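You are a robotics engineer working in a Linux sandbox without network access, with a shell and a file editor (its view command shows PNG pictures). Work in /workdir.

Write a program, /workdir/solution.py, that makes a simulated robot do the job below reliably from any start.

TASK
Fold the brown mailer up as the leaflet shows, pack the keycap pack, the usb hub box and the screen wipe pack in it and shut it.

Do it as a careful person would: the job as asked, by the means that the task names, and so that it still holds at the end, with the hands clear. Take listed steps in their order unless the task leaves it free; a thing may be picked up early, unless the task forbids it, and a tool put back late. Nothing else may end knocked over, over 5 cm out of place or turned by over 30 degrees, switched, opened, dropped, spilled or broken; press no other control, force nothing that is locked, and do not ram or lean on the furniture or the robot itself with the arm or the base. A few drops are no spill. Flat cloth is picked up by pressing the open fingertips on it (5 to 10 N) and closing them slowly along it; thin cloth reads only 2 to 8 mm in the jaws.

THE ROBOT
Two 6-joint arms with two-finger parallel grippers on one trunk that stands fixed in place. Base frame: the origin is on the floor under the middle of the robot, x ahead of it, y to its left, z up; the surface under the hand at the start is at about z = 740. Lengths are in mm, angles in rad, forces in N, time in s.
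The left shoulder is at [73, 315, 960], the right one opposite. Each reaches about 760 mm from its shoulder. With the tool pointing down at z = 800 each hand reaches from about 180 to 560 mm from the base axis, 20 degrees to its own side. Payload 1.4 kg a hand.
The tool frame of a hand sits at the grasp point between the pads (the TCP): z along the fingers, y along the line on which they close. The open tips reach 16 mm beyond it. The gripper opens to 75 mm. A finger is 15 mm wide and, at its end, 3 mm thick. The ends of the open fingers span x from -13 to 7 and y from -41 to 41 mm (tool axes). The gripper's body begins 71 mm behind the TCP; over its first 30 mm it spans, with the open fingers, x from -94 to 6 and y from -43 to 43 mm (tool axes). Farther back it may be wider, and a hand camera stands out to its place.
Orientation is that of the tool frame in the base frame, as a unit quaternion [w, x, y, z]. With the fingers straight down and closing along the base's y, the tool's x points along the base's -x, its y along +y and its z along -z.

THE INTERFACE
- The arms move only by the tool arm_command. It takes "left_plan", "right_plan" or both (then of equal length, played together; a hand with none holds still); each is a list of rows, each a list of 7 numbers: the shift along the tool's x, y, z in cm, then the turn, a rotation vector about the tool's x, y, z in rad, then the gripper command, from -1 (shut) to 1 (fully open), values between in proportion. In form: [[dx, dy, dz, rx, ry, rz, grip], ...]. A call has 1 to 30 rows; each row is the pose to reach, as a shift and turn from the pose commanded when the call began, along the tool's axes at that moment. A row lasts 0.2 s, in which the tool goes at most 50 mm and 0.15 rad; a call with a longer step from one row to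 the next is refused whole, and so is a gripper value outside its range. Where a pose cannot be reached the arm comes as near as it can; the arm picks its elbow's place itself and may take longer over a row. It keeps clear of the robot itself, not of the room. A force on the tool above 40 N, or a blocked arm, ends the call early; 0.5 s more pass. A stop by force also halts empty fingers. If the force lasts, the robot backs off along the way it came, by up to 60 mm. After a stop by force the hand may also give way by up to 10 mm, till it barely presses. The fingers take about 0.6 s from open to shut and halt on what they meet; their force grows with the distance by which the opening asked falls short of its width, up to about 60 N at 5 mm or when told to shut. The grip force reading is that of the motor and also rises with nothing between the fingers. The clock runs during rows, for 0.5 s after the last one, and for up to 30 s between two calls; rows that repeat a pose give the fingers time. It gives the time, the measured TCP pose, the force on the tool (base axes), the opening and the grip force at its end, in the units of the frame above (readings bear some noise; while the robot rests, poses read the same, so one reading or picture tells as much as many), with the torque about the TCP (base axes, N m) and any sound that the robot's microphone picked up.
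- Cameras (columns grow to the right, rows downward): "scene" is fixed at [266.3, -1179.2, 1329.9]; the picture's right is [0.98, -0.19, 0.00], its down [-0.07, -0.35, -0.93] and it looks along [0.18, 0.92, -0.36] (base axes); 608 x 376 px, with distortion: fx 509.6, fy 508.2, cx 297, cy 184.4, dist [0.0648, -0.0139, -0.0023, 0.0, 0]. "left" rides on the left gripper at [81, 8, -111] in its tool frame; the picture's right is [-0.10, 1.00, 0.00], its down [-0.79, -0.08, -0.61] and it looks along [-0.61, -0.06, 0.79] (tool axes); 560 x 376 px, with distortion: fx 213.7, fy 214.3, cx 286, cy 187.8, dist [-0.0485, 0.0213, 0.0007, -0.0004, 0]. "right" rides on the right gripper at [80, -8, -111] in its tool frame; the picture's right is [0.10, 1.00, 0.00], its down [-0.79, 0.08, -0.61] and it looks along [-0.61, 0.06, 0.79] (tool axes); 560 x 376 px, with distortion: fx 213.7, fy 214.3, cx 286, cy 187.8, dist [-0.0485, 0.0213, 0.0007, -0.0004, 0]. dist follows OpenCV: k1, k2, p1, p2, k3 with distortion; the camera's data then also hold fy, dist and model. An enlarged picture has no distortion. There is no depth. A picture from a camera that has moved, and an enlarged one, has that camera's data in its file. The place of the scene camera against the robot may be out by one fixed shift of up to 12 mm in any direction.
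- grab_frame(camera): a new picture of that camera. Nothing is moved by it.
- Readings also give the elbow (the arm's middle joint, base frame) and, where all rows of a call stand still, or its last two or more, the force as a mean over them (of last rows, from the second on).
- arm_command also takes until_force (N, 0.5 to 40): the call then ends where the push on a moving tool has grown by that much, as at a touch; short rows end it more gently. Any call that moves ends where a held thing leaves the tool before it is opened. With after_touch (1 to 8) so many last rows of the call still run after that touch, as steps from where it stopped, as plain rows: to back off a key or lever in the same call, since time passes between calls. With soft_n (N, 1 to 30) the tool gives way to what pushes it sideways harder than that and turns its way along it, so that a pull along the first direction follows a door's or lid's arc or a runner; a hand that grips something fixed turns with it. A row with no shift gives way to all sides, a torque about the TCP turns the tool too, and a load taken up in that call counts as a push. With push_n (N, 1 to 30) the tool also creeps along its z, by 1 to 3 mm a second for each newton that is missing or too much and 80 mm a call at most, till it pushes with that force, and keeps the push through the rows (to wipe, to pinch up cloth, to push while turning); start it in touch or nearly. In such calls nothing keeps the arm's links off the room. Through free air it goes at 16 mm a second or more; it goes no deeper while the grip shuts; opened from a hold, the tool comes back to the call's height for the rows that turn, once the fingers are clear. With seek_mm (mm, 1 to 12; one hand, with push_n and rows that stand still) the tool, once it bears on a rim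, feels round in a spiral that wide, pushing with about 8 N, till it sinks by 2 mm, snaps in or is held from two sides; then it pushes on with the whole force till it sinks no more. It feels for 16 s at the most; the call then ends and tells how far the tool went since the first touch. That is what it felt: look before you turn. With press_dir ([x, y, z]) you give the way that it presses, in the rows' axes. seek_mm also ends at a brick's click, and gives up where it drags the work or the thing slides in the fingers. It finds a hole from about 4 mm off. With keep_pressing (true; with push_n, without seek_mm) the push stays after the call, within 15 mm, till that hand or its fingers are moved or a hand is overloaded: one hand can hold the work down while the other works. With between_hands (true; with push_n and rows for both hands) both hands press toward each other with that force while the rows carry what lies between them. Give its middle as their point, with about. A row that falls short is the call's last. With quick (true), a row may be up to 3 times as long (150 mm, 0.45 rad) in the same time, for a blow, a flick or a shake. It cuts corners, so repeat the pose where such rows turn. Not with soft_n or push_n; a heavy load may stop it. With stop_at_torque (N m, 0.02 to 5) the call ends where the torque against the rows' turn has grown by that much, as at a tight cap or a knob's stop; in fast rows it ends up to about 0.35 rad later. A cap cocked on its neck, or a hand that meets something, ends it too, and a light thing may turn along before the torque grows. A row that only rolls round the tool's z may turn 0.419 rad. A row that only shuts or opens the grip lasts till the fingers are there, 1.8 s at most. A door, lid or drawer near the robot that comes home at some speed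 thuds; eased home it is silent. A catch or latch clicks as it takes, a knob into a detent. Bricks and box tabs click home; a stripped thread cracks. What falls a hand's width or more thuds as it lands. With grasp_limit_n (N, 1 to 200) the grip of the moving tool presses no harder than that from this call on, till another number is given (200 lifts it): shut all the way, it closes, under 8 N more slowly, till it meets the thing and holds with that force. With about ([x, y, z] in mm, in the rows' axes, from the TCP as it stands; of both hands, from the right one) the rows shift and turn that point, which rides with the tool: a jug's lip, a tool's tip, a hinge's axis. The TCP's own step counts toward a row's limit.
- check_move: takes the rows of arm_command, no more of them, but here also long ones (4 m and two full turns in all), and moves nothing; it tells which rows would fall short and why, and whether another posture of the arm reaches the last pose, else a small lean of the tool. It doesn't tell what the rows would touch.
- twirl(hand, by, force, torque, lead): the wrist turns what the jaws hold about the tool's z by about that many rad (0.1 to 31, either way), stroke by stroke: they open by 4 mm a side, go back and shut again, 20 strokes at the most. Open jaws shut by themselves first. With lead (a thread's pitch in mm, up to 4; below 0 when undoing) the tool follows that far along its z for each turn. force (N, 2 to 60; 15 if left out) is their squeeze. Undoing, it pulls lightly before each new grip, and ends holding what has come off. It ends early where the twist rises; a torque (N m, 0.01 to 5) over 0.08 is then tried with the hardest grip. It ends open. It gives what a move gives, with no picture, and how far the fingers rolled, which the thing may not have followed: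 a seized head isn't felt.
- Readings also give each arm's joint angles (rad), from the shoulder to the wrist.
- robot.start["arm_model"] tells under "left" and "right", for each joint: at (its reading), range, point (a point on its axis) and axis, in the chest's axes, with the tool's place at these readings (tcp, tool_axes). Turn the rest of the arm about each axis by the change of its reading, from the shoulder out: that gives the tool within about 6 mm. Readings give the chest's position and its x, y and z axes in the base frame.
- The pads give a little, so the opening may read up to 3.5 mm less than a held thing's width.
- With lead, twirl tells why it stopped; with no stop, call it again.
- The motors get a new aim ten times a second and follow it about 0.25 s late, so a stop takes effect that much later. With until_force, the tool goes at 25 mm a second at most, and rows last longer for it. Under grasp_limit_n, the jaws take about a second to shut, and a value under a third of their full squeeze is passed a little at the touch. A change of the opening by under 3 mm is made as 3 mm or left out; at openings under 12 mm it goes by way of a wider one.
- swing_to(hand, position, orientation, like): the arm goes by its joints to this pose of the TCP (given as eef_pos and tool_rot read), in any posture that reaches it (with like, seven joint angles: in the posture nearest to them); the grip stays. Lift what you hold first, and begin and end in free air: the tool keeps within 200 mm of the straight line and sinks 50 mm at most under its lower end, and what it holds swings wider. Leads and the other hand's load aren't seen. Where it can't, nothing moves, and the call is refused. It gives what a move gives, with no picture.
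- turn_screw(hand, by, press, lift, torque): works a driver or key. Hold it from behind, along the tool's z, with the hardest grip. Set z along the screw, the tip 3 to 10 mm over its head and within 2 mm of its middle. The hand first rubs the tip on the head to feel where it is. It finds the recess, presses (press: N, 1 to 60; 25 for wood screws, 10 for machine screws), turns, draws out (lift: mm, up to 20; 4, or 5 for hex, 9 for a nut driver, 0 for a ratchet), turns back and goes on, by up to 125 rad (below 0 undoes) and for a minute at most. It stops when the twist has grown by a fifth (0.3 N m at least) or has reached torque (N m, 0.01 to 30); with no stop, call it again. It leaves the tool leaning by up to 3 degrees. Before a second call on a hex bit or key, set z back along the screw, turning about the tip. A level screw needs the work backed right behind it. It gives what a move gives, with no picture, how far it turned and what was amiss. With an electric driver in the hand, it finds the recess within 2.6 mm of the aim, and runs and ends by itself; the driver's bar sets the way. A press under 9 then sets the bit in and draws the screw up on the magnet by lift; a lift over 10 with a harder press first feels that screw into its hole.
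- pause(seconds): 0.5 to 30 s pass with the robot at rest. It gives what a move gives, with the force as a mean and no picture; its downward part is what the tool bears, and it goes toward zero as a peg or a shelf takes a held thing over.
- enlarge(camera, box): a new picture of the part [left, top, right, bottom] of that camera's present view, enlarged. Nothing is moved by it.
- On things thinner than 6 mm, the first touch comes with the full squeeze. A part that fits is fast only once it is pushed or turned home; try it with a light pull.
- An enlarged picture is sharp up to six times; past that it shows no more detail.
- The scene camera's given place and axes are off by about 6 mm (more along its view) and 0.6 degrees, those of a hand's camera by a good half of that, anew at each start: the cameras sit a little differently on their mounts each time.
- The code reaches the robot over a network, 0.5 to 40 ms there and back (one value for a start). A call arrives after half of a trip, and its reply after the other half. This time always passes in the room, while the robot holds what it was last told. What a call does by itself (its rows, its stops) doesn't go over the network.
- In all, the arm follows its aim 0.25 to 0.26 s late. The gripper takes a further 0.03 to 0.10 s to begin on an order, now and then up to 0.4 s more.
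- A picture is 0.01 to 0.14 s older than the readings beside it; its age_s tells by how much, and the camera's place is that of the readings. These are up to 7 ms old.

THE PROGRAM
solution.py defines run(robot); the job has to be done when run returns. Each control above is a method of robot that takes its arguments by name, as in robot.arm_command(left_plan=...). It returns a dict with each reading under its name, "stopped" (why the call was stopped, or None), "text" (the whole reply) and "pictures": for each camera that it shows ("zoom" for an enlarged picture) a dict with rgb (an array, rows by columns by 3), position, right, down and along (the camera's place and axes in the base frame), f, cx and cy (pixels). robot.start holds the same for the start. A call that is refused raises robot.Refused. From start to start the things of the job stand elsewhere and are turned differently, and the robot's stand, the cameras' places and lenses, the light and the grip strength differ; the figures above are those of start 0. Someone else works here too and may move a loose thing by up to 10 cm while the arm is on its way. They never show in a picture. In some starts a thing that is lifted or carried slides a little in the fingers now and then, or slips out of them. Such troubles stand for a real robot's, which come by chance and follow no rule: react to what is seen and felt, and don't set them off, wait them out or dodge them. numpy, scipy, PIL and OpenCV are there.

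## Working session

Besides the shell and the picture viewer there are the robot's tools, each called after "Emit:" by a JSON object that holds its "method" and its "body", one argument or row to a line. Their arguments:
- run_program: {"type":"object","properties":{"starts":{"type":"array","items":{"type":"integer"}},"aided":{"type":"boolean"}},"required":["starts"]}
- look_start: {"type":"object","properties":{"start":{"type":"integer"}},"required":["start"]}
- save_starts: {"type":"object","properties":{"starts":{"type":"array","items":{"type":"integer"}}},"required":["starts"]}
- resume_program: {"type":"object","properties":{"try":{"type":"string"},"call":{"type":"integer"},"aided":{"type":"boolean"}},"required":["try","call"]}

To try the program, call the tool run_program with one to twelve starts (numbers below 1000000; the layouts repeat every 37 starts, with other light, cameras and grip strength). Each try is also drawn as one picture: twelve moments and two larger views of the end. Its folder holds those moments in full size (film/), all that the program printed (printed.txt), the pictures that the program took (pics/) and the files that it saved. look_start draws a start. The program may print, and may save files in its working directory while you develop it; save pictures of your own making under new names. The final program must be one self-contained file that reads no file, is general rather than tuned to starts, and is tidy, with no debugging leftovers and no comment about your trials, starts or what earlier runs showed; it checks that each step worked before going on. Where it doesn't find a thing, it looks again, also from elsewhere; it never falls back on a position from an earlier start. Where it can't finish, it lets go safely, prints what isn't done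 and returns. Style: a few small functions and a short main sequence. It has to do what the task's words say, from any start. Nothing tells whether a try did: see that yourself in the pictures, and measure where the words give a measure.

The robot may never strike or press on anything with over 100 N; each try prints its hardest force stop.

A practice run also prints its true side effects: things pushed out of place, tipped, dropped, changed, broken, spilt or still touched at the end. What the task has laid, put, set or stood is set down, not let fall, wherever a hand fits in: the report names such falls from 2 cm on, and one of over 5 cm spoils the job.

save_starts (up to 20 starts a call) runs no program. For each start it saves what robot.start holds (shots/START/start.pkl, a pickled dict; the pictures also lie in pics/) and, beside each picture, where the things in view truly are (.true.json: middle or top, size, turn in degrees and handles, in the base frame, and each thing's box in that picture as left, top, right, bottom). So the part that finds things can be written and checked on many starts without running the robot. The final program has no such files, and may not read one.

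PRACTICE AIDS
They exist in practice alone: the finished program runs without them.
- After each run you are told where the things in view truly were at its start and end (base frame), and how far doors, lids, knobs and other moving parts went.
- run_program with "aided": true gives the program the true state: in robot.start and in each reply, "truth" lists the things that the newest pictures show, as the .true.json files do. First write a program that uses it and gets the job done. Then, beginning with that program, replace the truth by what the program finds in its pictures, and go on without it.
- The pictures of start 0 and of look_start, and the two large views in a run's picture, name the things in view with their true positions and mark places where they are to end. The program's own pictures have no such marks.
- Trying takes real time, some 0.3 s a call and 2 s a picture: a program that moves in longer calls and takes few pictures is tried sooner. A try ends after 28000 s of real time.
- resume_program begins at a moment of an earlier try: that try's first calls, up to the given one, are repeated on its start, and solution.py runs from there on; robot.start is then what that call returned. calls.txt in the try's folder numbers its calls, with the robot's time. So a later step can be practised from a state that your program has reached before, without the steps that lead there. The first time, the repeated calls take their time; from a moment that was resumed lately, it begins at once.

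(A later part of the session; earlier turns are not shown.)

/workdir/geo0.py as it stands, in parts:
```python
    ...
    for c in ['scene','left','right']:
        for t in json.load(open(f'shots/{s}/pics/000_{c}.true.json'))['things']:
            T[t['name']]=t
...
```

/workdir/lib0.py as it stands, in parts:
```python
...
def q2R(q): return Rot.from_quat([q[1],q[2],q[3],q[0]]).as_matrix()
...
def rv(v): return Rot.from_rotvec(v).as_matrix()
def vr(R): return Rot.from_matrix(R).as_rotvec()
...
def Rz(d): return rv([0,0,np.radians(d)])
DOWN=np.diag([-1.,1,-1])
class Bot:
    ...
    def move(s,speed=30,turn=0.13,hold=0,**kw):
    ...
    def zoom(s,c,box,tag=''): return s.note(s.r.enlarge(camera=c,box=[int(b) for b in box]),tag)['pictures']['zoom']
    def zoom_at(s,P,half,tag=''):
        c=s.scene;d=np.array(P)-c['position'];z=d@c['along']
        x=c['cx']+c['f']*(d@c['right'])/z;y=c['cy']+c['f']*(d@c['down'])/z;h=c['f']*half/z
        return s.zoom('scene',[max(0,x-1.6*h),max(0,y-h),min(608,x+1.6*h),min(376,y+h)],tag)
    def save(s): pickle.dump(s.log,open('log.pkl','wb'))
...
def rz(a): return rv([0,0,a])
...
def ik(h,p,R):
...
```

```bash
cd /workdir; cat runs/005*/printed.txt
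```

```text
[ 0.56  1.2  -1.11  1.29 -0.08  0.38]
 r t2.8 cmd [500. -20. 850.] err [-3.9  6.4  7.3] rot [ 1.29  0.25 -0.52] F [-10.5, -6.0, -2.0] w 75.1 
 r t6.3 cmd [500. -20. 850.] err [-2.8  7.1  8.9] rot [ 1.4  -0.21 -0.04] F [-8.1, -4.9, -0.1] w 75.1 
 r t7.5 cmd [620. -20. 820.] err [-19.4  -6.7 -30.2] rot [-1.18  6.24 -1.26] F [12.0, 6.0, -1.7] w 75.1 
 r t11.0 cmd [620. -20. 820.] err [ -8.   -1.6 -24. ] rot [-0.4   3.13 -0.21] F [14.0, 7.1, -2.5] w 75.1 
[ 0.65  0.89 -0.44  0.91 -0.03  0.12]
 r t12.0 cmd [440. -10. 830.] err [ 8.6 14.3 -7.7] rot [ 1.15 -2.73  1.67] F [7.5, 7.2, -0.3] w 75.1 
0 0.02 [ -7.  25. -10. -18.  -7. -13.] [8.0, 5.4, -0.1] [-0.01, -0.11, 0.06]
0 0.04 [ -6.  23. -10. -18.  -7. -13.] [6.7, 3.9, 0.0] [0.01, -0.11, 0.06]
0 0.06 [ -8.  23.  -9. -20.  -7. -11.] [7.7, 5.3, -0.4] [0.02, -0.09, 0.07]
0 0.05 [  0.  23.  -9. -20.  -7. -11.] [7.7, 6.2, -0.4] [-0.01, -0.07, 0.03]
0 0.04 [  6.  23.  -9. -20.  -7. -11.] [7.0, 6.6, 0.6] [-0.01, -0.08, 0.02]
0 0.02 [  9.  23.  -9. -18.  -7. -11.] [7.3, 6.9, -0.1] [-0.02, -0.08, 0.05]
0 0 [  8.  25. -10. -18.  -7. -11.] [5.6, 5.3, -1.7] [0.06, -0.11, 0.05]
0 -0.02 [  7.  27. -12. -17.  -7. -10.] [5.0, 4.4, -1.5] [0.01, -0.12, -0.01]
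0 -0.04 [  8.  27. -14. -17.  -9. -10.] [4.9, 3.5, -1.3] [0.02, -0.13, 0.03]
0 -0.02 [ -5.  27. -12. -15.  -9.  -8.] [5.3, 2.6, -0.9] [0.02, -0.1, 0.06]
0 0 [ -6.  25. -12.  -8.  -7. -10.] [3.4, 2.5, -1.4] [0.02, -0.15, 0.03]
1 0.02 [ -6.   5.  -9. -10.  -9. -10.] [6.6, 4.1, -0.2] [-0.02, 0.0, 0.06]
1 0.04 [ -6. -13.  -9.  -8.  -7. -10.] [2.5, 1.4, 1.6] [-0.06, -0.06, 0.07]
1 0.06 [ -6. -33.  -9.  -8.  -9. -10.] [1.3, 0.3, 3.5] [-0.05, -0.05, 0.01]
1 0.05 [ -6. -23.  -9.  -8.  -9. -10.] [1.7, -0.2, 2.5] [-0.01, -0.02, 0.03]
1 0.04 [ -6. -13.  -9.  -8.  -7. -10.] [0.5, 0.1, 1.3] [0.01, -0.07, 0.05]
1 0.02 [ -6.   5.  -7. -10.  -9. -10.] [5.8, 4.1, 1.0] [-0.02, -0.04, 0.03]
1 0 [ -6.  25.  -7. -10.  -7. -10.] [7.1, 3.8, -1.3] [-0.05, -0.09, 0.02]
1 -0.02 [ -6.  45.  -9. -10.  -7. -10.] [5.3, 3.9, -3.2] [0.06, -0.08, 0.02]
1 -0.04 [ -6.  39.  -9. -10.  -7. -10.] [6.3, 3.7, -2.4] [0.0, -0.1, 0.04]
1 -0.02 [ -6.  19.  -7. -10.  -7. -10.] [7.7, 4.3, -0.6] [-0.05, -0.08, 0.03]
1 0 [ -6.   1.   0. -10.  -7. -10.] [-1.0, -1.7, -0.5] [0.03, -0.05, 0.09]
2 0.02 [ -6.   1. -18. -10.  -7. -10.] [3.6, 1.8, 0.9] [-0.02, -0.09, 0.05]
2 0.04 [ -6.  -1. -17. -10.  -9. -10.] [4.1, 1.8, 0.5] [0.02, -0.07, 0.06]
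2 0.06 [ -6.  -1. -14. -10.  -9. -10.] [4.3, 3.9, 1.7] [-0.01, -0.07, 0.09]
2 0.05 [ -6.   1.  -6.  -8.  -7. -10.] [-2.4, -3.2, -0.4] [0.01, -0.15, 0.02]
2 0.04 [ -6.  -1.   4.  -8.  -9. -10.] [1.3, -0.2, -0.6] [-0.08, -0.07, 0.06]
2 0.02 [ -6.   1.  22.  -8.  -7. -10.] [-5.4, -3.7, -1.7] [-0.04, -0.12, 0.03]
2 0 [ -6.   1.  28.  -8.  -7. -10.] [-5.6, -4.4, -2.1] [0.03, -0.05, 0.03]
2 -0.02 [ -6.   2.  24.  -6.  -7. -10.] [-3.7, -4.1, -0.9] [-0.01, -0.08, 0.03]
2 -0.04 [ -6.   2.  19.  -6.  -7. -10.] [-3.6, -4.6, -2.1] [-0.03, -0.05, 0.04]
2 -0.02 [ -6.   1.   3.  -8.  -7. -10.] [3.6, 1.2, 1.1] [-0.1, -0.05, -0.01]
2 0 [ -6.   1.  -9.  -6.  -7. -10.] [2.1, 1.2, 0.8] [-0.05, -0.07, 0.05]
3 0.02 [ -6.   1.  -7. -28.  -7. -10.] [4.9, 2.3, 0.4] [0.02, -0.16, 0.04]
3 0.04 [ -6.   1.  -7. -22.  -9. -10.] [3.7, 2.2, 0.8] [0.02, -0.13, -0.01]
3 0.06 [ -6.   1.  -7. -19.  -9. -10.] [3.4, 2.3, 0.0] [0.0, -0.12, 0.07]
3 0.05 [ -6.   1.  -5.  -7.  -9. -10.] [5.6, 1.8, -0.1] [-0.06, -0.02, 0.03]
3 0.04 [ -6.   1.  -5.   1.  -9. -10.] [5.4, 3.1, 1.0] [-0.08, 0.0, 0.04]
3 0.02 [ -6.   1.  -7.  19.  -7. -10.] [2.9, 2.2, 0.9] [-0.09, 0.05, 0.03]
3 0 [ -6.   1.  -7.  17.  -7. -10.] [3.3, 1.4, 0.7] [-0.1, 0.06, 0.01]
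3 -0.02 [ -6.   1.  -5.  12.  -7. -10.] [5.2, 3.7, 1.1] [-0.12, 0.08, 0.02]
3 -0.04 [ -6.   1.  -7.  23.  -7. -10.] [3.0, 0.8, 1.3] [-0.11, 0.07, 0.04]
3 -0.02 [ -6.   1.  -7.   3.  -7. -10.] [2.0, 1.5, 1.1] [-0.07, -0.03, 0.01]
3 0 [ -6.   1.  -7. -17.  -9. -10.] [4.2, 2.0, 0.9] [0.01, -0.07, 0.04]
4 0.02 [ -6.   2.  -9. -10. -15. -10.] [-0.1, -1.4, -1.4] [-0.04, -0.13, 0.03]
4 0.04 [ -6.   1.  -7. -11. -17. -10.] [4.3, 2.0, 0.8] [-0.06, -0.1, 0.03]
4 0.06 [ -6.   1.  -7. -11. -16.  -8.] [3.1, 0.4, 0.8] [-0.07, -0.1, 0.05]
4 0.05 [ -6.   1.  -7. -10.  -6. -10.] [1.4, -0.5, 0.3] [0.04, -0.11, 0.04]
4 0.04 [ -6.   1.  -7. -11.   2. -10.] [0.8, 0.6, 0.8] [0.09, -0.05, 0.06]
4 0.02 [ -6.   1.  -5. -11.  11. -10.] [4.9, 2.2, 1.4] [0.09, 0.02, 0.06]
4 0 [ -6.   1.  -7. -11.  14. -10.] [1.5, 0.7, 0.9] [0.14, -0.02, 0.05]
4 -0.02 [ -6.   1.  -7. -11.  15. -10.] [2.4, -0.1, 0.3] [0.16, -0.06, 0.12]
4 -0.04 [ -6.   1.  -7. -11.  16. -10.] [1.8, 0.2, 1.3] [0.16, -0.04, 0.08]
4 -0.02 [ -6.   1.  -7. -11.  -3. -10.] [1.5, -0.2, 0.7] [0.03, -0.1, 0.03]
4 0 [ -6.   1.  -7. -11. -16. -10.] [3.4, 2.0, 0.4] [-0.06, -0.1, 0.03]
5 0.02 [ -6.   1.  -7. -11. -12. -16.] [2.3, 1.9, 0.4] [-0.03, -0.1, 0.07]
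5 0.04 [ -6.   1.  -7. -11. -12. -11.] [4.0, 1.6, 0.3] [-0.04, -0.06, 0.08]
5 0.06 [ -6.   1.  -5. -11. -12. -12.] [4.7, 3.5, 0.9] [-0.06, -0.05, 0.04]
5 0.05 [ -6.   1.  -7. -11. -12.  -4.] [-0.2, -0.4, 0.9] [0.02, -0.15, -0.04]
5 0.04 [ -6.   1.  -7. -11. -10.   6.] [-0.2, -1.1, 0.2] [0.01, -0.12, -0.09]
5 0.02 [ -6.   1.  -7. -11. -12.  14.] [1.2, 0.1, 0.4] [0.01, -0.09, -0.1]
5 0 [ -6.   1.  -7. -11. -12.  18.] [1.4, 1.2, 0.1] [-0.01, -0.06, -0.1]
5 -0.02 [ -6.   1.  -7. -11. -12.  14.] [0.0, 0.3, 0.3] [0.03, -0.12, -0.12]
5 -0.04 [ -6.   1.  -7. -11. -12.  15.] [1.8, 0.1, -0.1] [-0.02, -0.05, -0.12]
5 -0.02 [ -6.   1.  -7. -11. -12.  -4.] [0.0, 0.3, -0.4] [0.02, -0.11, 0.03]
5 0 [ -6.   1.  -2. -11. -12. -11.] [5.1, 3.1, 1.0] [-0.06, -0.07, 0.1]
```

```bash
cd /workdir && cat > vis0.py <<'E'
from lib0 import *
def camR(p): 
    M=np.array([p['right'],p['down'],p['along']]).T
    u,_,vt=np.linalg.svd(M);return u@vt
def Kof(p): return np.array([[p['f'],0,p['cx']],[0,p.get('fy',p['f']),p['cy']],[0,0,1.]])
def proj(p,X,pos=None,R=None):
    pos=p['position'] if pos is None else pos;R=camR(p) if R is None else R
    d=(np.asarray(X,float)-pos)@R;x=d[...,0]/d[...,2];y=d[...,1]/d[...,2]
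    if 'dist' in p:
        k1,k2,p1,p2,k3=p['dist'];r=x*x+y*y;g=1+k1*r+k2*r*r+k3*r**3
        x,y=x*g+2*p1*x*y+p2*(r+2*x*x),y*g+p1*(r+2*y*y)+2*p2*x*y
    return np.stack([p['cx']+p['f']*x,p['cy']+p.get('fy',p['f'])*y],-1)
E
cat > g1.py <<'E'
from vis0 import *
L=pickle.load(open('runs/005_start14/log.pkl','rb'))
for tag in('tile','tile2'):
    T=[l['pics']['zoom'] for l in L if l['tag']==tag]
    F=800;W,H=1800,1100
    out=np.zeros((H,W,3),np.uint8)
    for p in T:
        s=F/p['f'];M=np.array([[s,0,900-s*p['cx']],[0,s,720-s*p['cy']]])
        im=cv2.warpAffine(p['rgb'],M,(W,H));m=cv2.warpAffine(np.ones(p['rgb'].shape[:2],np.float32),M,(W,H))>.999
        out[m]=im[m]
    print([p['position'] for p in T][::4],T[0]['f'],T[0]['rgb'].shape)
    Image.fromarray(np.clip(out*1.5,0,255).astype('uint8')).save(f'v/{tag}.png')
E
python3 g1.py
```

```text
[array([397.9, -40.6, 949.8]), array([397.9, -40.6, 949.8]), array([397.9, -40.6, 949.8])] 724.0 (375, 560, 3)
[array([491.5, -73.9, 836.2]), array([491.5, -73.9, 836.2])] 721.5 (375, 560, 3)
```

View /workdir/v/tile.png

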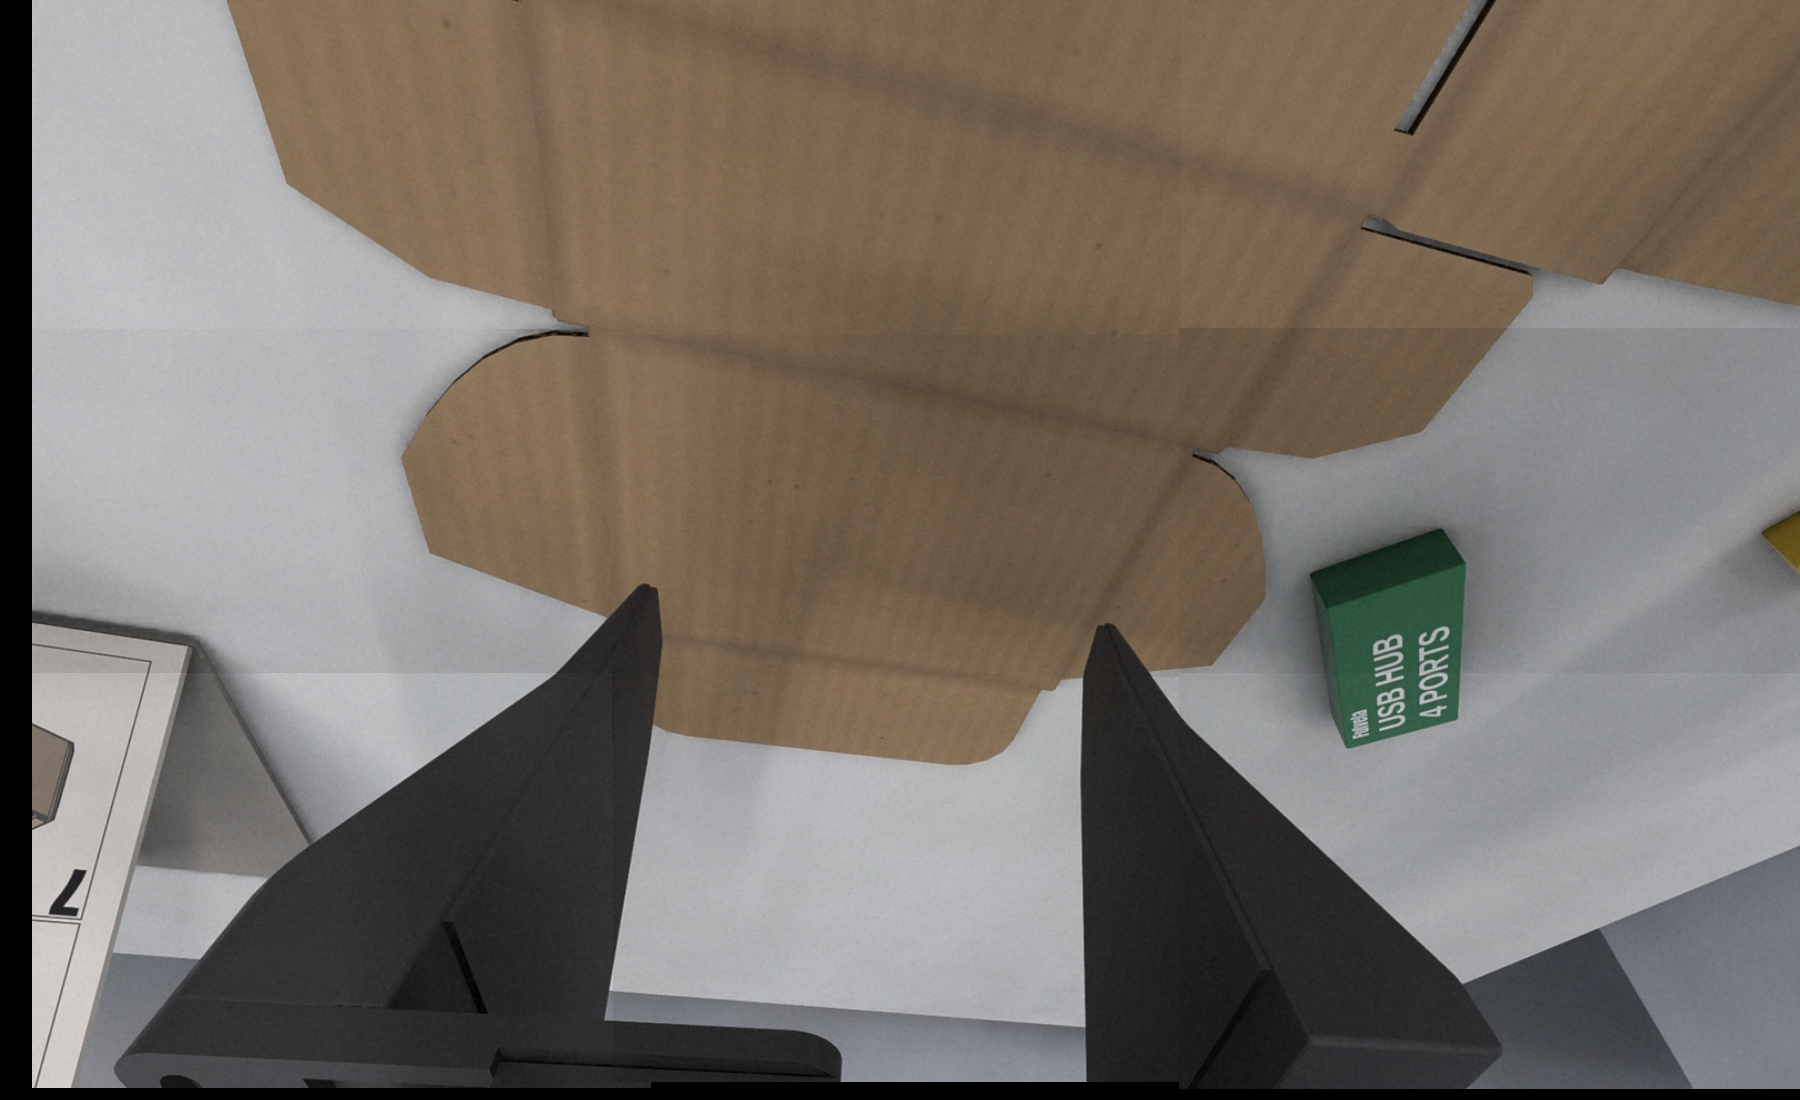

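```bash
cd /workdir && cat > e3.py <<'E'
def run(robot):
    b=Bot(robot); b.scene=robot.start['pictures']['scene']
    try:
        m=robot.start['truth'][0];c=np.array(m['centre']);R=Rz(m['yaw']+90)
        b.zoom('right',[160,40,460,240],'hand')
        b.move(left=(np.array([250,520,1000.]),DOWN,75),right=(np.array([200,-520,1050.]),DOWN,75))
        for u in(-60,80,220):
            for v in(-110,110): b.zoom_at(c+R@[u,v,0],85,'tile')
    finally: b.save()
E
cat lib0.py e3.py > solution.py
```

```text
(no output)
```

Emit:
{"method": "run_program", "body": {
  "starts": [9],
  "aided": true
}}

```text
start 9: the program ran to its end; ended at 3 s after 8 calls; force stops 0; side effects: none; picture: runs/006_start9/film.png
truly, at the start (base frame, mm): brown mailer middle [347.0, -132.0, 741.0], turned -69.0 degrees; keycap pack middle [342.0, 213.0, 749.0], turned -80.0 degrees; brown mailer inside top [351.0, -130.0, 743.0], turned -69.0 degrees; usb hub box middle [554.0, 131.0, 749.0], turned 38.0 degrees; screen wipe pack middle [299.0, -442.0, 748.0], turned 63.0 degrees; brown mailer left inner wall middle [278.0, 50.0, 741.0], turned to 0.0 degrees (shut 90.0, open 0.0); brown mailer left wall top middle [290.0, 18.0, 741.0], turned to 0.0 degrees (shut 90.0, open 0.0); brown mailer left outer wall middle [303.0, -15.0, 741.0], turned to -0.0 degrees (shut 90.0, open 0.0); brown mailer left front ear middle [225.0, -55.0, 741.0], turned to -0.0 degrees (shut 90.0, open 0.0); brown mailer left back ear middle [387.0, 7.0, 741.0], turned to 0.0 degrees (shut 90.0, open 0.0); brown mailer right front ear middle [307.0, -270.0, 741.0], turned to -0.0 degrees (shut 90.0, open 0.0); brown mailer right outer wall middle [392.0, -249.0, 741.0],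 turned to -0.0 degrees (shut 90.0, open 0.0); brown mailer front wall middle [265.0, -163.0, 741.0], turned to 0.0 degrees (shut 90.0, open 0.0); brown mailer right wall top middle [404.0, -281.0, 741.0], turned to 0.0 degrees (shut 90.0, open 0.0); brown mailer right inner wall middle [416.0, -313.0, 741.0], turned to 0.0 degrees (shut 90.0, open 0.0); brown mailer left lid wing middle [473.0, 29.0, 741.0], turned to 0.0 degrees (shut 90.0, open 0.0)
truly, at the end (base frame, mm): brown mailer middle [347.0, -132.0, 741.0], turned -69.0 degrees; keycap pack middle [342.0, 213.0, 749.0], turned -80.0 degrees; brown mailer inside top [351.0, -130.0, 743.0], turned -69.0 degrees; usb hub box middle [554.0, 131.0, 749.0], turned 38.0 degrees; screen wipe pack middle [299.0, -442.0, 748.0], turned 63.0 degrees; brown mailer right front ear middle [307.0, -270.0, 741.0], turned to -0.0 degrees (shut 90.0, open 0.0); brown mailer right inner wall middle [416.0, -313.0, 741.0], turned to 0.0 degrees (shut 90.0, open 0.0); brown mailer right wall top middle [404.0, -281.0, 741.0], turned to 0.0 degrees (shut 90.0, open 0.0); brown mailer right outer wall middle [392.0, -249.0, 741.0], turned to -0.0 degrees (shut 90.0, open 0.0); brown mailer left inner wall middle [278.0, 50.0, 741.0], turned to 0.0 degrees (shut 90.0, open 0.0); brown mailer front wall middle [265.0, -163.0, 741.0], turned to 0.0 degrees (shut 90.0, open 0.0); brown mailer left wall top middle [290.0, 18.0, 741.0], turned to 0.0 degrees (shut 90.0, open 0.0); brown mailer left back ear middle [387.0, 7.0, 741.0], turned to 0.0 degrees (shut 90.0, open 0.0); brown mailer right back ear middle [469.0, -208.0, 741.0], turned to 0.0 degrees (shut 90.0, open 0.0); brown mailer left outer wall middle [303.0, -15.0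, 741.0], turned to -0.0 degrees (shut 90.0, open 0.0); brown mailer left lid wing middle [473.0, 29.0, 741.0], turned to 0.0 degrees (shut 90.0, open 0.0)
truly, parts that move: brown mailer left inner wall turns from 90 (shut) to 0 (open) degrees: 0 at the start, 0 to 0 on the way, 0 at the end; brown mailer left wall top turns from 90 (shut) to 0 (open) degrees: 0 at the start, 0 to 0 on the way, 0 at the end; brown mailer left outer wall turns from 90 (shut) to 0 (open) degrees: -0 at the start, -0 to -0 on the way, -0 at the end; brown mailer left front ear turns from 90 (shut) to 0 (open) degrees: -0 at the start, -0 to -0 on the way, -0 at the end; brown mailer left back ear turns from 90 (shut) to 0 (open) degrees: 0 at the start, 0 to 0 on the way, 0 at the end; brown mailer right front ear turns from 90 (shut) to 0 (open) degrees: -0 at the start, -0 to -0 on the way, -0 at the end; brown mailer right outer wall turns from 90 (shut) to 0 (open) degrees: -0 at the start, -0 to -0 on the way, -0 at the end; brown mailer front wall turns from 90 (shut) to 0 (open) degrees: 0 at the start, 0 to 0 on the way, 0 at the end
```

```bash
cd /workdir && cat > g2.py <<'E'
from vis0 import *
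L=pickle.load(open('runs/006_start9/log.pkl','rb'))
c=np.array([347,-132,742.5]);R=Rz(21)
S=3.5
vv,uu=np.meshgrid(np.arange(240,-240,-1/S),np.arange(300,-135,-1/S))
X=c+np.stack([uu,vv,0*uu],-1)@R.T
out=np.zeros(uu.shape+(3,),np.uint8)
for l in L:
    for t in l['truth'] or []:
        if 'tuck' in t['name'] or 'flap' in t['name']: print(t['name'],[R.T@(np.array(t[k]).ravel()-c) for k in('centre','pivot','handles')])
    if l['tag']=='tile':
        p=l['pics']['zoom'];m=proj(p,X).astype(np.float32)
        im=cv2.remap(p['rgb'],m[...,0],m[...,1],cv2.INTER_LINEAR);k=(m[...,0]>1)&(m[...,0]<606)&(m[...,1]>1)&(m[...,1]<375)
        out[k]=im[k]
out=np.clip(out*1.6,0,255).astype('uint8')
np.save('v/rect.npy',out)
for u in range(-100,301,50): cv2.putText(out,str(u),(0,int((300-u)*S)),0,.5,(255,0,0));
for v in range(-200,201,50): cv2.putText(out,str(v),(int((240-v)*S),12),0,.5,(255,0,0));
for u in range(-130,300,10):
  for v in range(-230,240,10): cv2.circle(out,(int((240-v)*S),int((300-u)*S)),2 if u%50==0 and v%50==0 else 0,(255,0,0) if u%50==0 or v%50==0 else (0,0,255),-1)
Image.fromarray(out).save('v/m.png')
E
python3 g2.py
```

```text
(no output)
```

View /workdir/v/m.png

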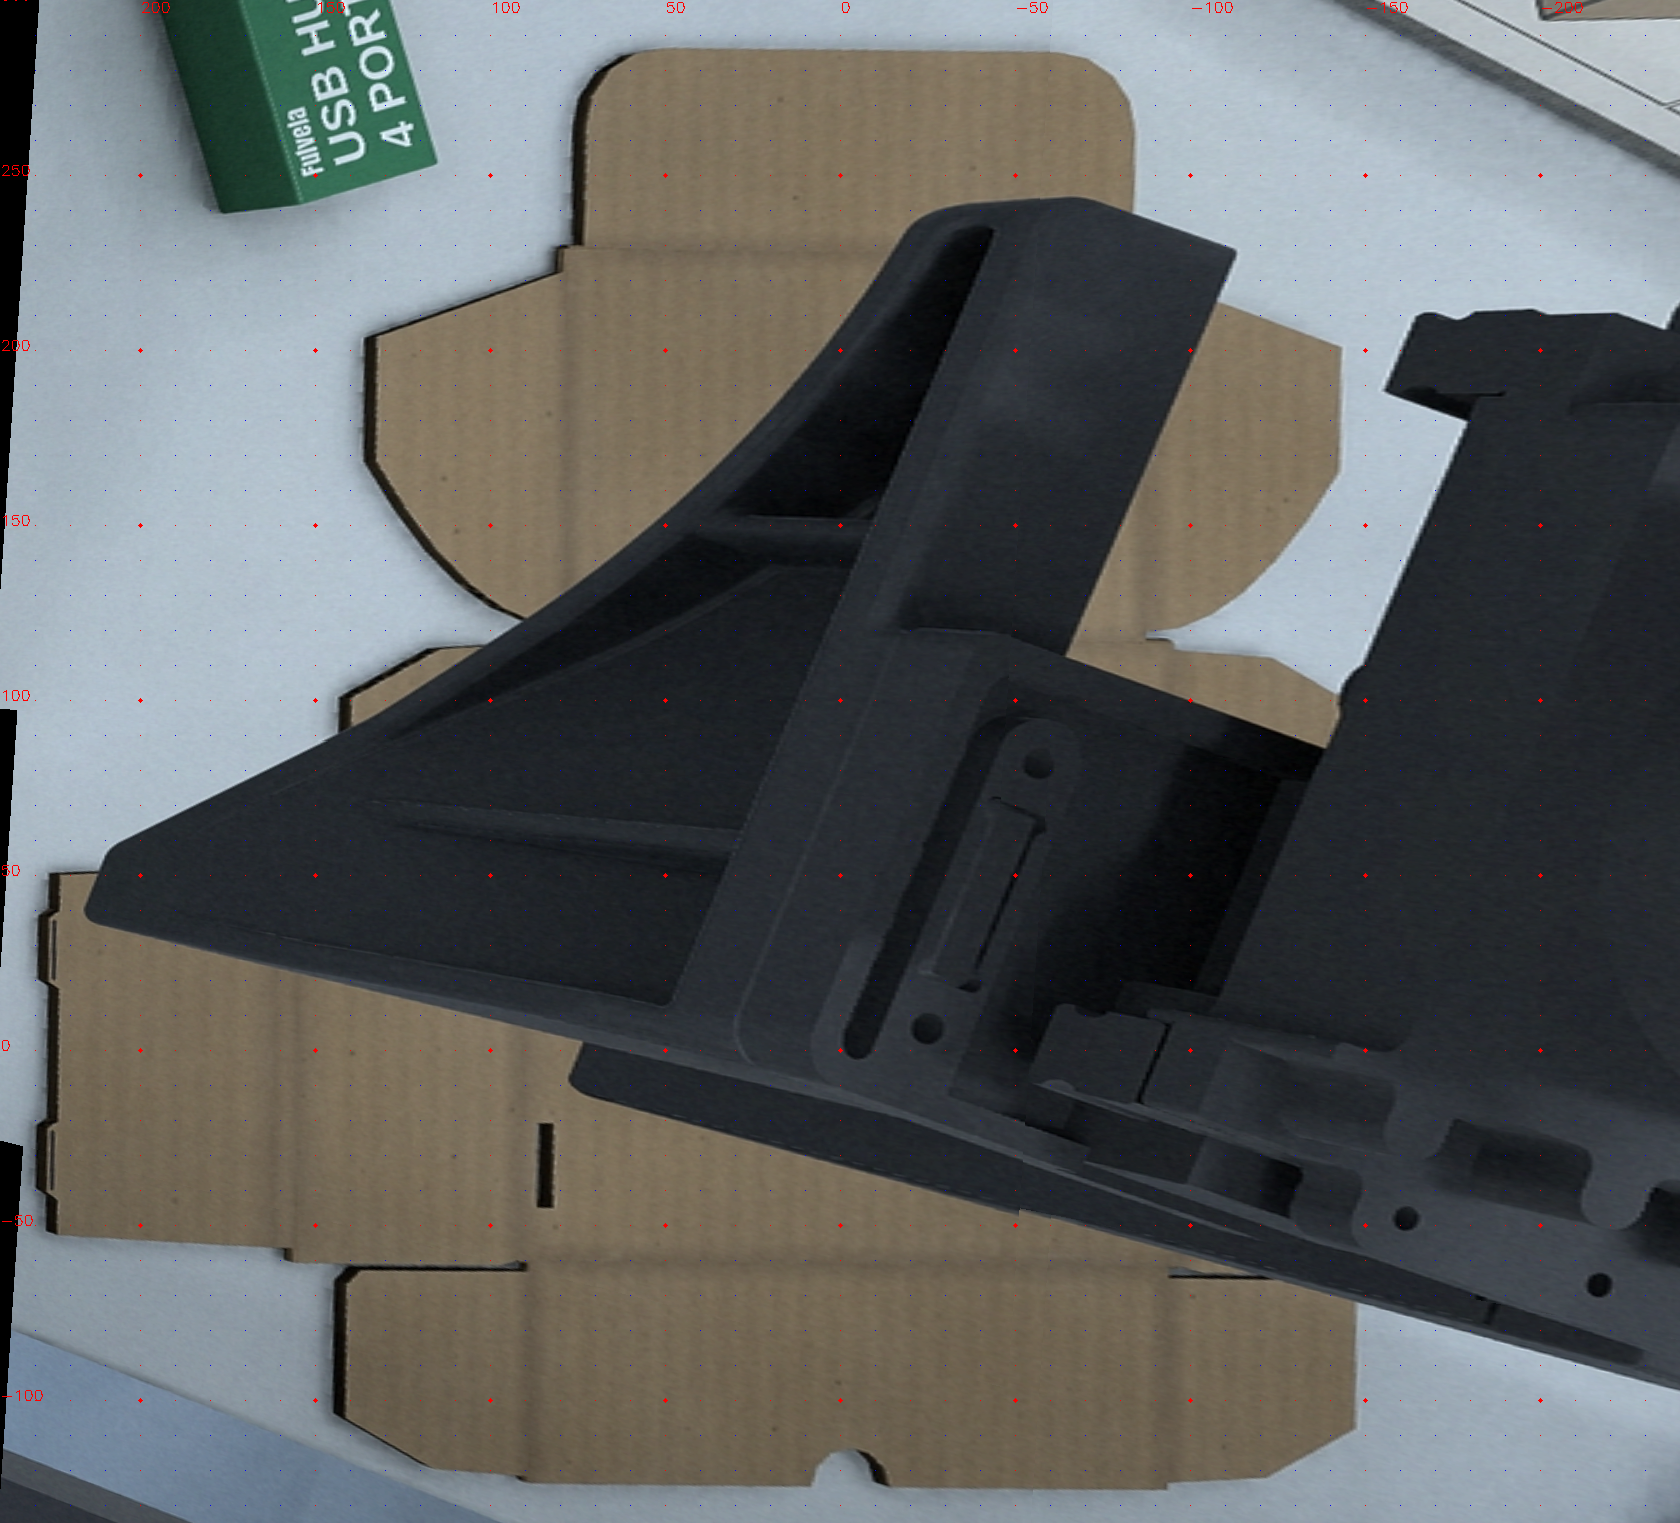

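```bash
cd /workdir && cat >> vis0.py <<'E'
from scipy.optimize import least_squares
from scipy.ndimage import map_coordinates
HALF=np.array([(-108,0),(-111,7.8),(-119,11),(-119,90),(-116.5,91),(-115.5,118),(-101.5,141),(-63,141),(-59.5,138),(-56.5,138),(-56.5,156.3),(-52.5,156.3),(-50.5,223),(-41,223),(-39,226),(-21,226),(-19,223),
 (19,223),(21,226),(39,226),(41,223),(50.5,223),(52.5,156.3),(56.5,156.3),(56.5,138),(59.5,138),(63,141),(101.5,141),(115.5,118),(116.5,91),(121.5,88),(126,100),(135,112),(150,126),(170,137),(205,137),(224,82.3),(229.5,82.3),(229.5,78),(266,78),(276,75),(283,68),(286,57)],float)
def outline(H=HALF): return np.vstack([H,H[:0:-1]*[1,-1]])
def samples(step=3,H=HALF,cut=1.5):
    O=outline(H);I=[];T=[]
    for i in range(len(O)):
        l=np.linalg.norm(O[(i+1)%len(O)]-O[i])
        if l<7: continue
        for t in np.linspace(cut,l-cut,max(2,int(l/step))): I.append(i);T.append(t/l)
    return np.array(I),np.array(T)
def pts(I,T,H=HALF,z=3.):
    O=outline(H);a=O[I];b=O[(I+1)%len(O)];P=a+(b-a)*T[:,None];d=(b-a)/np.linalg.norm(b-a,axis=1)[:,None]
    return np.c_[P,np.full(len(P),z)],np.c_[d,0*T],np.c_[-d[:,1],d[:,0],0*T]
def brown(rgb):
    f=cv2.GaussianBlur(rgb.astype(np.float32),(0,0),.7);return f[...,0]-f[...,2],f.mean(2)
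def edges(p,B,Y,P,D,N,pos,R,k):
    x=proj(p,P,pos,R);t=proj(p,P+D*.5,pos,R)-x;t/=np.linalg.norm(t,axis=1)[:,None];n=np.c_[-t[:,1],t[:,0]]
    n*=np.sign(((proj(p,P+N*.5,pos,R)-x)*n).sum(1))[:,None]
    s=np.arange(-k-1,k+1.01,.25);X=x[:,None]+s[None,:,None]*n[:,None]
    v=map_coordinates(B,[X[...,1],X[...,0]],order=1,mode='nearest');g=v[:,:-8]-v[:,8:];s=s[4:-4]
    j=g.argmax(1);gm=g.max(1);w=np.clip(g-.6*gm[:,None],0,None)*(abs(s[None]-s[j][:,None])<2)+1e-9;off=(w*s).sum(1)/w.sum(1)
    e=x+off[:,None]*n;h,wd=B.shape;sc=p['f']/214
    o=e+6*sc*n;i=e-3*sc*n
    yo=map_coordinates(Y,[o[:,1],o[:,0]],order=1,mode='nearest');yi=map_coordinates(Y,[i[:,1],i[:,0]],order=1,mode='nearest')
    ok=(gm>6)&(abs(off)<k-.3)&(x[:,0]>4)&(x[:,0]<wd-5)&(x[:,1]>4)&(x[:,1]<h-5)&(yo>.8*yi)&(((P-pos)@R)[:,2]>20)
    return e,n,ok
def fitpose(p,pos,R,ks=(24,24,16,10,6,3,3),H=HALF):
    B,Y=brown(p['rgb']);I,T=samples();P,D,N=pts(I,T,H)
    for k in ks:
        k=k*max(1,p['f']/400)
        e,n,ok=edges(p,B,Y,P,D,N,pos,R,k)
        f=lambda x:np.r_[((proj(p,P[ok],pos+x[:3],rv(x[3:]/200)@R)-e[ok])*n[ok]).sum(1),x*.01*k]
        r=least_squares(f,np.zeros(6),loss='cauchy',f_scale=k/8)
        pos=pos+r.x[:3];R=rv(r.x[3:]/200)@R
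    res=r.fun[:-6];good=abs(res)<1.2*max(1,p['f']/400)
    return pos,R,good.sum(),ok.sum(),res[good].std(),(I[ok],T[ok],e[ok],n[ok])
def truth_of(s):
    import json
    T={}
    for c in ['scene','left','right']:
        for t in json.load(open(f'shots/{s}/pics/000_{c}.true.json'))['things']: T[t['name']]=t
    return T
REF={'brown mailer':(0,0),'front wall':(-87.8,0),'back wall':(88.1,0),'left inner wall':(0,194.1),'left wall top':(0,160),'left outer wall':(0,125),'left front ear':(-86.7,115),'left back ear':(86.6,115),'left lid wing':(174.6,105.5)}
for k in list(REF):
    if 'left' in k: REF[k.replace('left','right')]=(REF[k][0],-REF[k][1])
def true_frame(T):
    A=[];B=[]
    for n,t in T.items():
        k=n.replace('brown mailer ','')
        if k in REF: A.append(REF[k]);B.append(t['centre'][:2])
    A=np.array(A)@[1,1j];B=np.array(B)@[1,1j];a=np.angle(((B-B.mean())*np.conj(A-A.mean())).sum());c=B.mean()-A.mean()*np.exp(1j*a)
    return np.array([c.real,c.imag,740]),rz(a)
E
cat > g3.py <<'E'
from vis0 import *
V=[]
for s in range(37):
    d=pickle.load(open(f'shots/{s}/start.pkl','rb'));c,M=true_frame(truth_of(s));o=[]
    for h in('left','right','scene'):
        p=d['pictures'][h];p0=M.T@(p['position']-c);R0=M.T@camR(p)
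        pos,R,g,n,sd,ob=fitpose(p,p0,R0,ks=(24,24,16,10,6,3,3) if h!='scene' else (10,8,6,3,3))
        if h!='scene':
            tcp=M.T@(np.array(d[h+'_eef_pos'])-c);dt=M@(pos+R@R0.T@(tcp-p0)-tcp)
            o.append(f"{h[0]} {g}/{n} {sd:.2f} tcp{dt.round(0)} rot{np.degrees(M@vr(R@R0.T)).round(1)}")
            if g>.75*n and g>150: V.append((p,pos,R))
    if s<20: print(s,*o)
pickle.dump(V,open('v/V.pkl','wb'));print(len(V))
E
python3 g3.py
```

```text
0 l 376/378 0.34 tcp[-5.  1.  4.] rot[ 2.2 -0.6  0. ] r 451/455 0.39 tcp[-5. 11. -5.] rot[ 2.5 -2.9  3.4]
1 l 443/453 0.45 tcp[1. 7. 0.] rot[ 1.2  5.3 -4. ] r 435/442 0.39 tcp[-1. -9. -1.] rot[-2.1  3.5  0.2]
2 l 439/442 0.37 tcp[-3.  2.  6.] rot[1.2 0.2 2.3] r 443/445 0.37 tcp[ 0.  1. -7.] rot[ 1.9  0.1 -2.4]
3 l 249/263 0.51 tcp[ 1.  3. -5.] rot[-0.7 -0.5  3.2] r 394/411 0.47 tcp[ 1. -3. -8.] rot[-0.1 -0.8 -2.2]
4 l 419/422 0.41 tcp[ 6.  0. -3.] rot[ 1.3  0.1 -2.5] r 471/474 0.41 tcp[-1.  1. -4.] rot[-2.2 -1.5  1.3]
5 l 416/434 0.52 tcp[-3.  3.  5.] rot[ 1.9 -0.8 -0.5] r 482/483 0.45 tcp[ 3. -9. -1.] rot[-3.   0.2 -0.2]
6 l 391/399 0.40 tcp[-2. -2.  6.] rot[ 0.2 -0.6 -5.8] r 426/430 0.38 tcp[ 1.  3. -2.] rot[ 0.5 -1.  -1.2]
7 l 278/278 0.26 tcp[-1.  2.  4.] rot[ 0.6 -2.3 -4.5] r 329/329 0.33 tcp[ 1.  4. -4.] rot[-0.1 -1.4  2.1]
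8 l 444/464 0.48 tcp[1. 1. 4.] rot[1.2 0.2 2. ] r 432/437 0.40 tcp[  7. -11.  -1.] rot[-2.6  1.7  3.4]
9 l 460/466 0.43 tcp[-3. -2.  1.] rot[-0.6  0.1  1. ] r 474/489 0.46 tcp[-2. -2. -1.] rot[-1.1 -2.7 -0.2]
10 l 433/442 0.45 tcp[ 13.  -1. -12.] rot[2.6 1.4 3.6] r 442/458 0.48 tcp[-2. -1. -1.] rot[-1.3 -2.8  0.6]
11 l 436/446 0.48 tcp[ 4.  2. -3.] rot[ 2.5  2.5 -0.4] r 458/465 0.44 tcp[-2. -1. -5.] rot[-0.6  0.5 -4. ]
12 l 269/286 0.48 tcp[-3.  5.  3.] rot[2.1 1.4 1.3] r 388/397 0.48 tcp[ 2. -8. -1.] rot[-2.7  0.   0.9]
13 l 301/314 0.40 tcp[ 4.  5. -5.] rot[ 0.7 -3.4 -1. ] r 366/367 0.45 tcp[ 6. -6. -2.] rot[-2.3  1.5 -5.1]
14 l 335/340 0.39 tcp[-1. -5. -2.] rot[-0.   1.3  0.4] r 439/440 0.42 tcp[ 4. 12. -7.] rot[ 2.1 -2.3  1.7]
15 l 332/342 0.45 tcp[2. 2. 2.] rot[ 1.3 -4.4 -0.8] r 449/454 0.41 tcp[-4. 13. -5.] rot[ 2.2 -2.3 -1.1]
16 l 299/322 0.45 tcp[ 2.  1. -1.] rot[-1.2 -0.1 -0.7] r 364/369 0.45 tcp[-1. -5. -8.] rot[-0.5  1.5 -0.7]
17 l 428/453 0.45 tcp[-2.  1.  1.] rot[ 1.5 -0.5  0.5] r 273/292 0.46 tcp[ 4. -7. -7.] rot[ 0.3 -2.1  2.3]
18 l 445/451 0.43 tcp[-4. -0.  4.] rot[ 0.4 -0.6 -3.8] r 441/456 0.44 tcp[-3.  6. -5.] rot[ 1.5 -0.4  0.7]
19 l 397/402 0.41 tcp[-0. -1.  7.] rot[ 2.1 -2.5  2.1] r 401/407 0.32 tcp[-0. 12. -5.] rot[ 0.  -3.9  2.7]
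74
```

```bash
cd /workdir && cat > g4.py <<'E'
from vis0 import *
V=pickle.load(open('v/V.pkl','rb'))
H=HALF.copy();dc=np.zeros(2)
for it in range(5):
    obs=[]
    for i,(p,pos,R) in enumerate(V):
        pos,R,g,n,sd,ob=fitpose(p,pos,R,ks=(3,3),H=H);V[i]=(p,pos,R);obs.append(ob)
    def f(x):
        Hh=HALF+x.reshape(-1,2);Hh[0,1]=0;o=[]
        for (p,pos,R),(I,T,e,n) in zip(V,obs): o.append(((proj(p,pts(I,T,Hh)[0],pos,R)-e)*n).sum(1))
        return np.r_[np.concatenate(o),x*.5]
    r=least_squares(f,(H-HALF).ravel(),loss='soft_l1',f_scale=.4,max_nfev=3);H=HALF+r.x.reshape(-1,2);print(np.median(abs(r.fun)))
print([tuple(map(float,x)) for x in H.round(1)]);np.save('v/H.npy',H)
L=pickle.load(open('runs/005_start14/log.pkl','rb'));c,M=true_frame(truth_of(14))
for l in L:
    if l['tag'] in('j','full','full2'):
        p=l['pics']['right'];p0=M.T@(p['position']-c);R0=M.T@camR(p)
        pos,R,g,n,sd,ob=fitpose(p,p0,R0,H=H)
        tp=np.array(l['read']['right_eef_pos']);tR=q2R(l['read']['right_tool_rot'])
        tcp=M@(pos+R@R0.T@(M.T@(tp-c)-p0))+c;Rt=M@R@R0.T@M.T@tR
        print(g,n,'%.2f'%sd,ik('right',tp,tR),(tcp-tp).round(1),np.degrees(vr(Rt@tR.T)).round(1),((ik('right',tcp,Rt)-ik('right',tp,tR))*1000).round() if ik('right',tcp,Rt) is not None else '')
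E
time python3 g4.py
```

```text
0.17067763866571306
0.12128137093276278
0.1100314366984887
0.10762827363636286
0.10659320914251567
[(-108.0, 0.0), (-111.2, 7.6), (-119.0, 11.7), (-118.9, 90.0), (-117.1, 91.0), (-115.0, 117.2), (-101.0, 141.9), (-63.0, 141.8), (-59.5, 138.0), (-56.9, 138.0), (-57.8, 156.3), (-53.8, 156.3), (-50.5, 223.6), (-41.0, 223.5), (-39.0, 225.5), (-21.0, 225.5), (-19.0, 223.4), (19.0, 223.4), (21.0, 225.4), (39.0, 225.4), (41.1, 223.9), (50.6, 222.6), (53.9, 156.3), (57.7, 156.3), (57.1, 138.0), (59.5, 138.0), (63.0, 141.7), (101.4, 141.7), (115.5, 116.5), (116.3, 91.0), (124.5, 87.8), (127.9, 99.8), (136.2, 111.3), (152.2, 125.1), (168.9, 135.3), (203.2, 135.3), (222.9, 82.0), (229.5, 82.3), (229.5, 77.7), (265.7, 76.6), (275.0, 73.6), (282.2, 66.6), (285.8, 56.5)]
237 242 0.25 [ 0.57  1.18 -1.11  1.29 -0.06  0.39] [ 7.2 12.7 -5.6] [ 1.9 -1.9  2.3] [ 10.  18. -10. -55.  17. -28.]
140 140 0.27 [ 0.48  1.16 -0.72  0.49 -0.07  0.11] [4.2 9.6 2.9] [ 0.5 -2.2  1.9] [ 11.  -1.   8. -47.   6. -24.]
280 283 0.27 [ 0.67  0.91 -0.45  0.85 -0.04  0.11] [11.1 16.8 -5. ] [ 2.6 -3.5  1.8] [ 13.  11.  10. -98.   3. -18.]
288 289 0.25 [ 0.7   0.91 -0.44  0.89 -0.03  0.11] [ 3.4 13.  -4.4] [ 1.9 -1.8  1.9] [ 14.   5.  12. -63.   8. -18.]
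290 292 0.23 [ 0.66  0.91 -0.45  0.89 -0.03  0.11] [ 1.7 14.8 -4.3] [ 1.8 -1.9  2.2] [ 20.   2.  16. -64.   8. -17.]
240 244 0.23 [ 0.62  0.91 -0.45  0.9  -0.03  0.11] [ 2.3 14.4 -4.2] [ 1.8 -2.   2.3] [ 20.   1.  19. -66.   9. -18.]
282 284 0.24 [ 0.64  0.91 -0.45  0.91 -0.04  0.11] [ 3.8 12.1 -4.4] [ 1.8 -1.9  1.9] [ 14.   1.  17. -65.   9. -18.]
279 283 0.24 [ 0.64  0.92 -0.45  0.91 -0.03  0.11] [ 4.5 12.3 -3.5] [ 1.9 -2.   1.9] [ 13.   1.  15. -64.  10. -18.]
277 281 0.23 [ 0.64  0.91 -0.44  0.9  -0.03  0.11] [ 4.1 12.4 -4.8] [ 1.8 -1.9  1.9] [ 14.   4.  14. -64.   8. -17.]
293 294 0.24 [ 0.64  0.88 -0.44  0.9  -0.03  0.11] [ 3.9 12.4 -4.3] [ 1.7 -1.9  1.9] [ 14.   3.  15. -64.   8. -18.]
289 291 0.23 [ 0.64  0.89 -0.43  0.9  -0.03  0.11] [ 4.2 12.  -3.9] [ 1.9 -2.   1.9] [ 13.   1.  17. -66.  10. -19.]
281 282 0.25 [ 0.64  0.88 -0.39  0.9  -0.03  0.11] [ 4.2 12.7 -4.5] [ 2.  -2.   1.9] [ 14.   3.  15. -65.  10. -17.]
278 280 0.23 [ 0.64  0.89 -0.4   0.9  -0.03  0.11] [ 3.5 12.1 -4.4] [ 1.8 -2.   1.9] [ 14.  -0.  20. -67.   8. -17.]
292 294 0.24 [ 0.64  0.89 -0.45  0.9  -0.03  0.11] [ 3.7 11.9 -3.9] [ 1.7 -2.   1.9] [ 14.  -0.  20. -65.   8. -18.]
292 293 0.25 [ 0.64  0.89 -0.45  0.91 -0.03  0.11] [ 4.2 12.2 -3.8] [ 1.8 -2.   1.9] [ 13.   1.  16. -65.   9. -19.]
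284 286 0.24 [ 0.64  0.89 -0.44  0.95 -0.03  0.11] [ 3.9 12.5 -4.8] [ 2.  -2.   1.9] [ 14.  -0.  21. -70.  10. -17.]
286 289 0.25 [ 0.64  0.89 -0.44  0.93 -0.03  0.11] [ 3.8 12.  -4.5] [ 1.8 -1.9  1.9] [ 14.   1.  19. -66.   9. -18.]
288 291 0.22 [ 0.64  0.89 -0.44  0.9  -0.03  0.11] [ 3.8 12.3 -3.6] [ 1.7 -2.   1.9] [ 14.   1.  16. -63.   8. -18.]
289 291 0.23 [ 0.64  0.89 -0.44  0.89 -0.03  0.11] [ 4.  12.6 -3.5] [ 1.8 -2.   1.9] [ 14.   2.  15. -64.   8. -17.]
296 297 0.24 [ 0.64  0.89 -0.44  0.9   0.02  0.11] [ 4.1 12.3 -3.4] [ 1.8 -2.2  1.9] [ 14.  -0.  18. -66.   7. -18.]
294 296 0.24 [ 0.64  0.89 -0.44  0.9  -0.01  0.11] [ 3.5 12.8 -3.5] [ 2.  -1.9  2. ] [ 14.  -0.  18. -66.  13. -18.]
276 277 0.27 [ 0.64  0.89 -0.44  0.9  -0.05  0.11] [ 3.6 12.6 -3.5] [ 2.  -1.8  1.9] [ 13.  -0.  18. -65.  13. -18.]
279 281 0.23 [ 0.64  0.89 -0.44  0.9  -0.04  0.11] [ 4.2 12.3 -3.8] [ 1.8 -2.   1.9] [ 14.   1.  17. -65.   7. -18.]
266 270 0.23 [ 0.64  0.89 -0.44  0.9  -0.04  0.17] [ 4.8 12.2 -3.6] [ 1.7 -2.   1.9] [ 13.   4.  10. -61.   8. -19.]
275 277 0.25 [ 0.64  0.89 -0.44  0.9  -0.04  0.14] [ 4.3 12.  -3.5] [ 1.9 -2.   1.8] [ 13.   0.  17. -65.   9. -17.]
291 292 0.24 [ 0.64  0.89 -0.44  0.9  -0.04  0.1 ] [ 3.9 12.3 -3.6] [ 1.8 -2.   1.8] [ 14.  -1.  19. -66.   8. -16.]
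291 293 0.23 [ 0.64  0.88 -0.43  0.9  -0.04  0.11] [ 3.9 12.3 -3.7] [ 1.8 -2.   1.9] [ 14.   1.  17. -65.   8. -18.]
real	0m39.746s
user	0m42.599s
sys	0m1.043s
```

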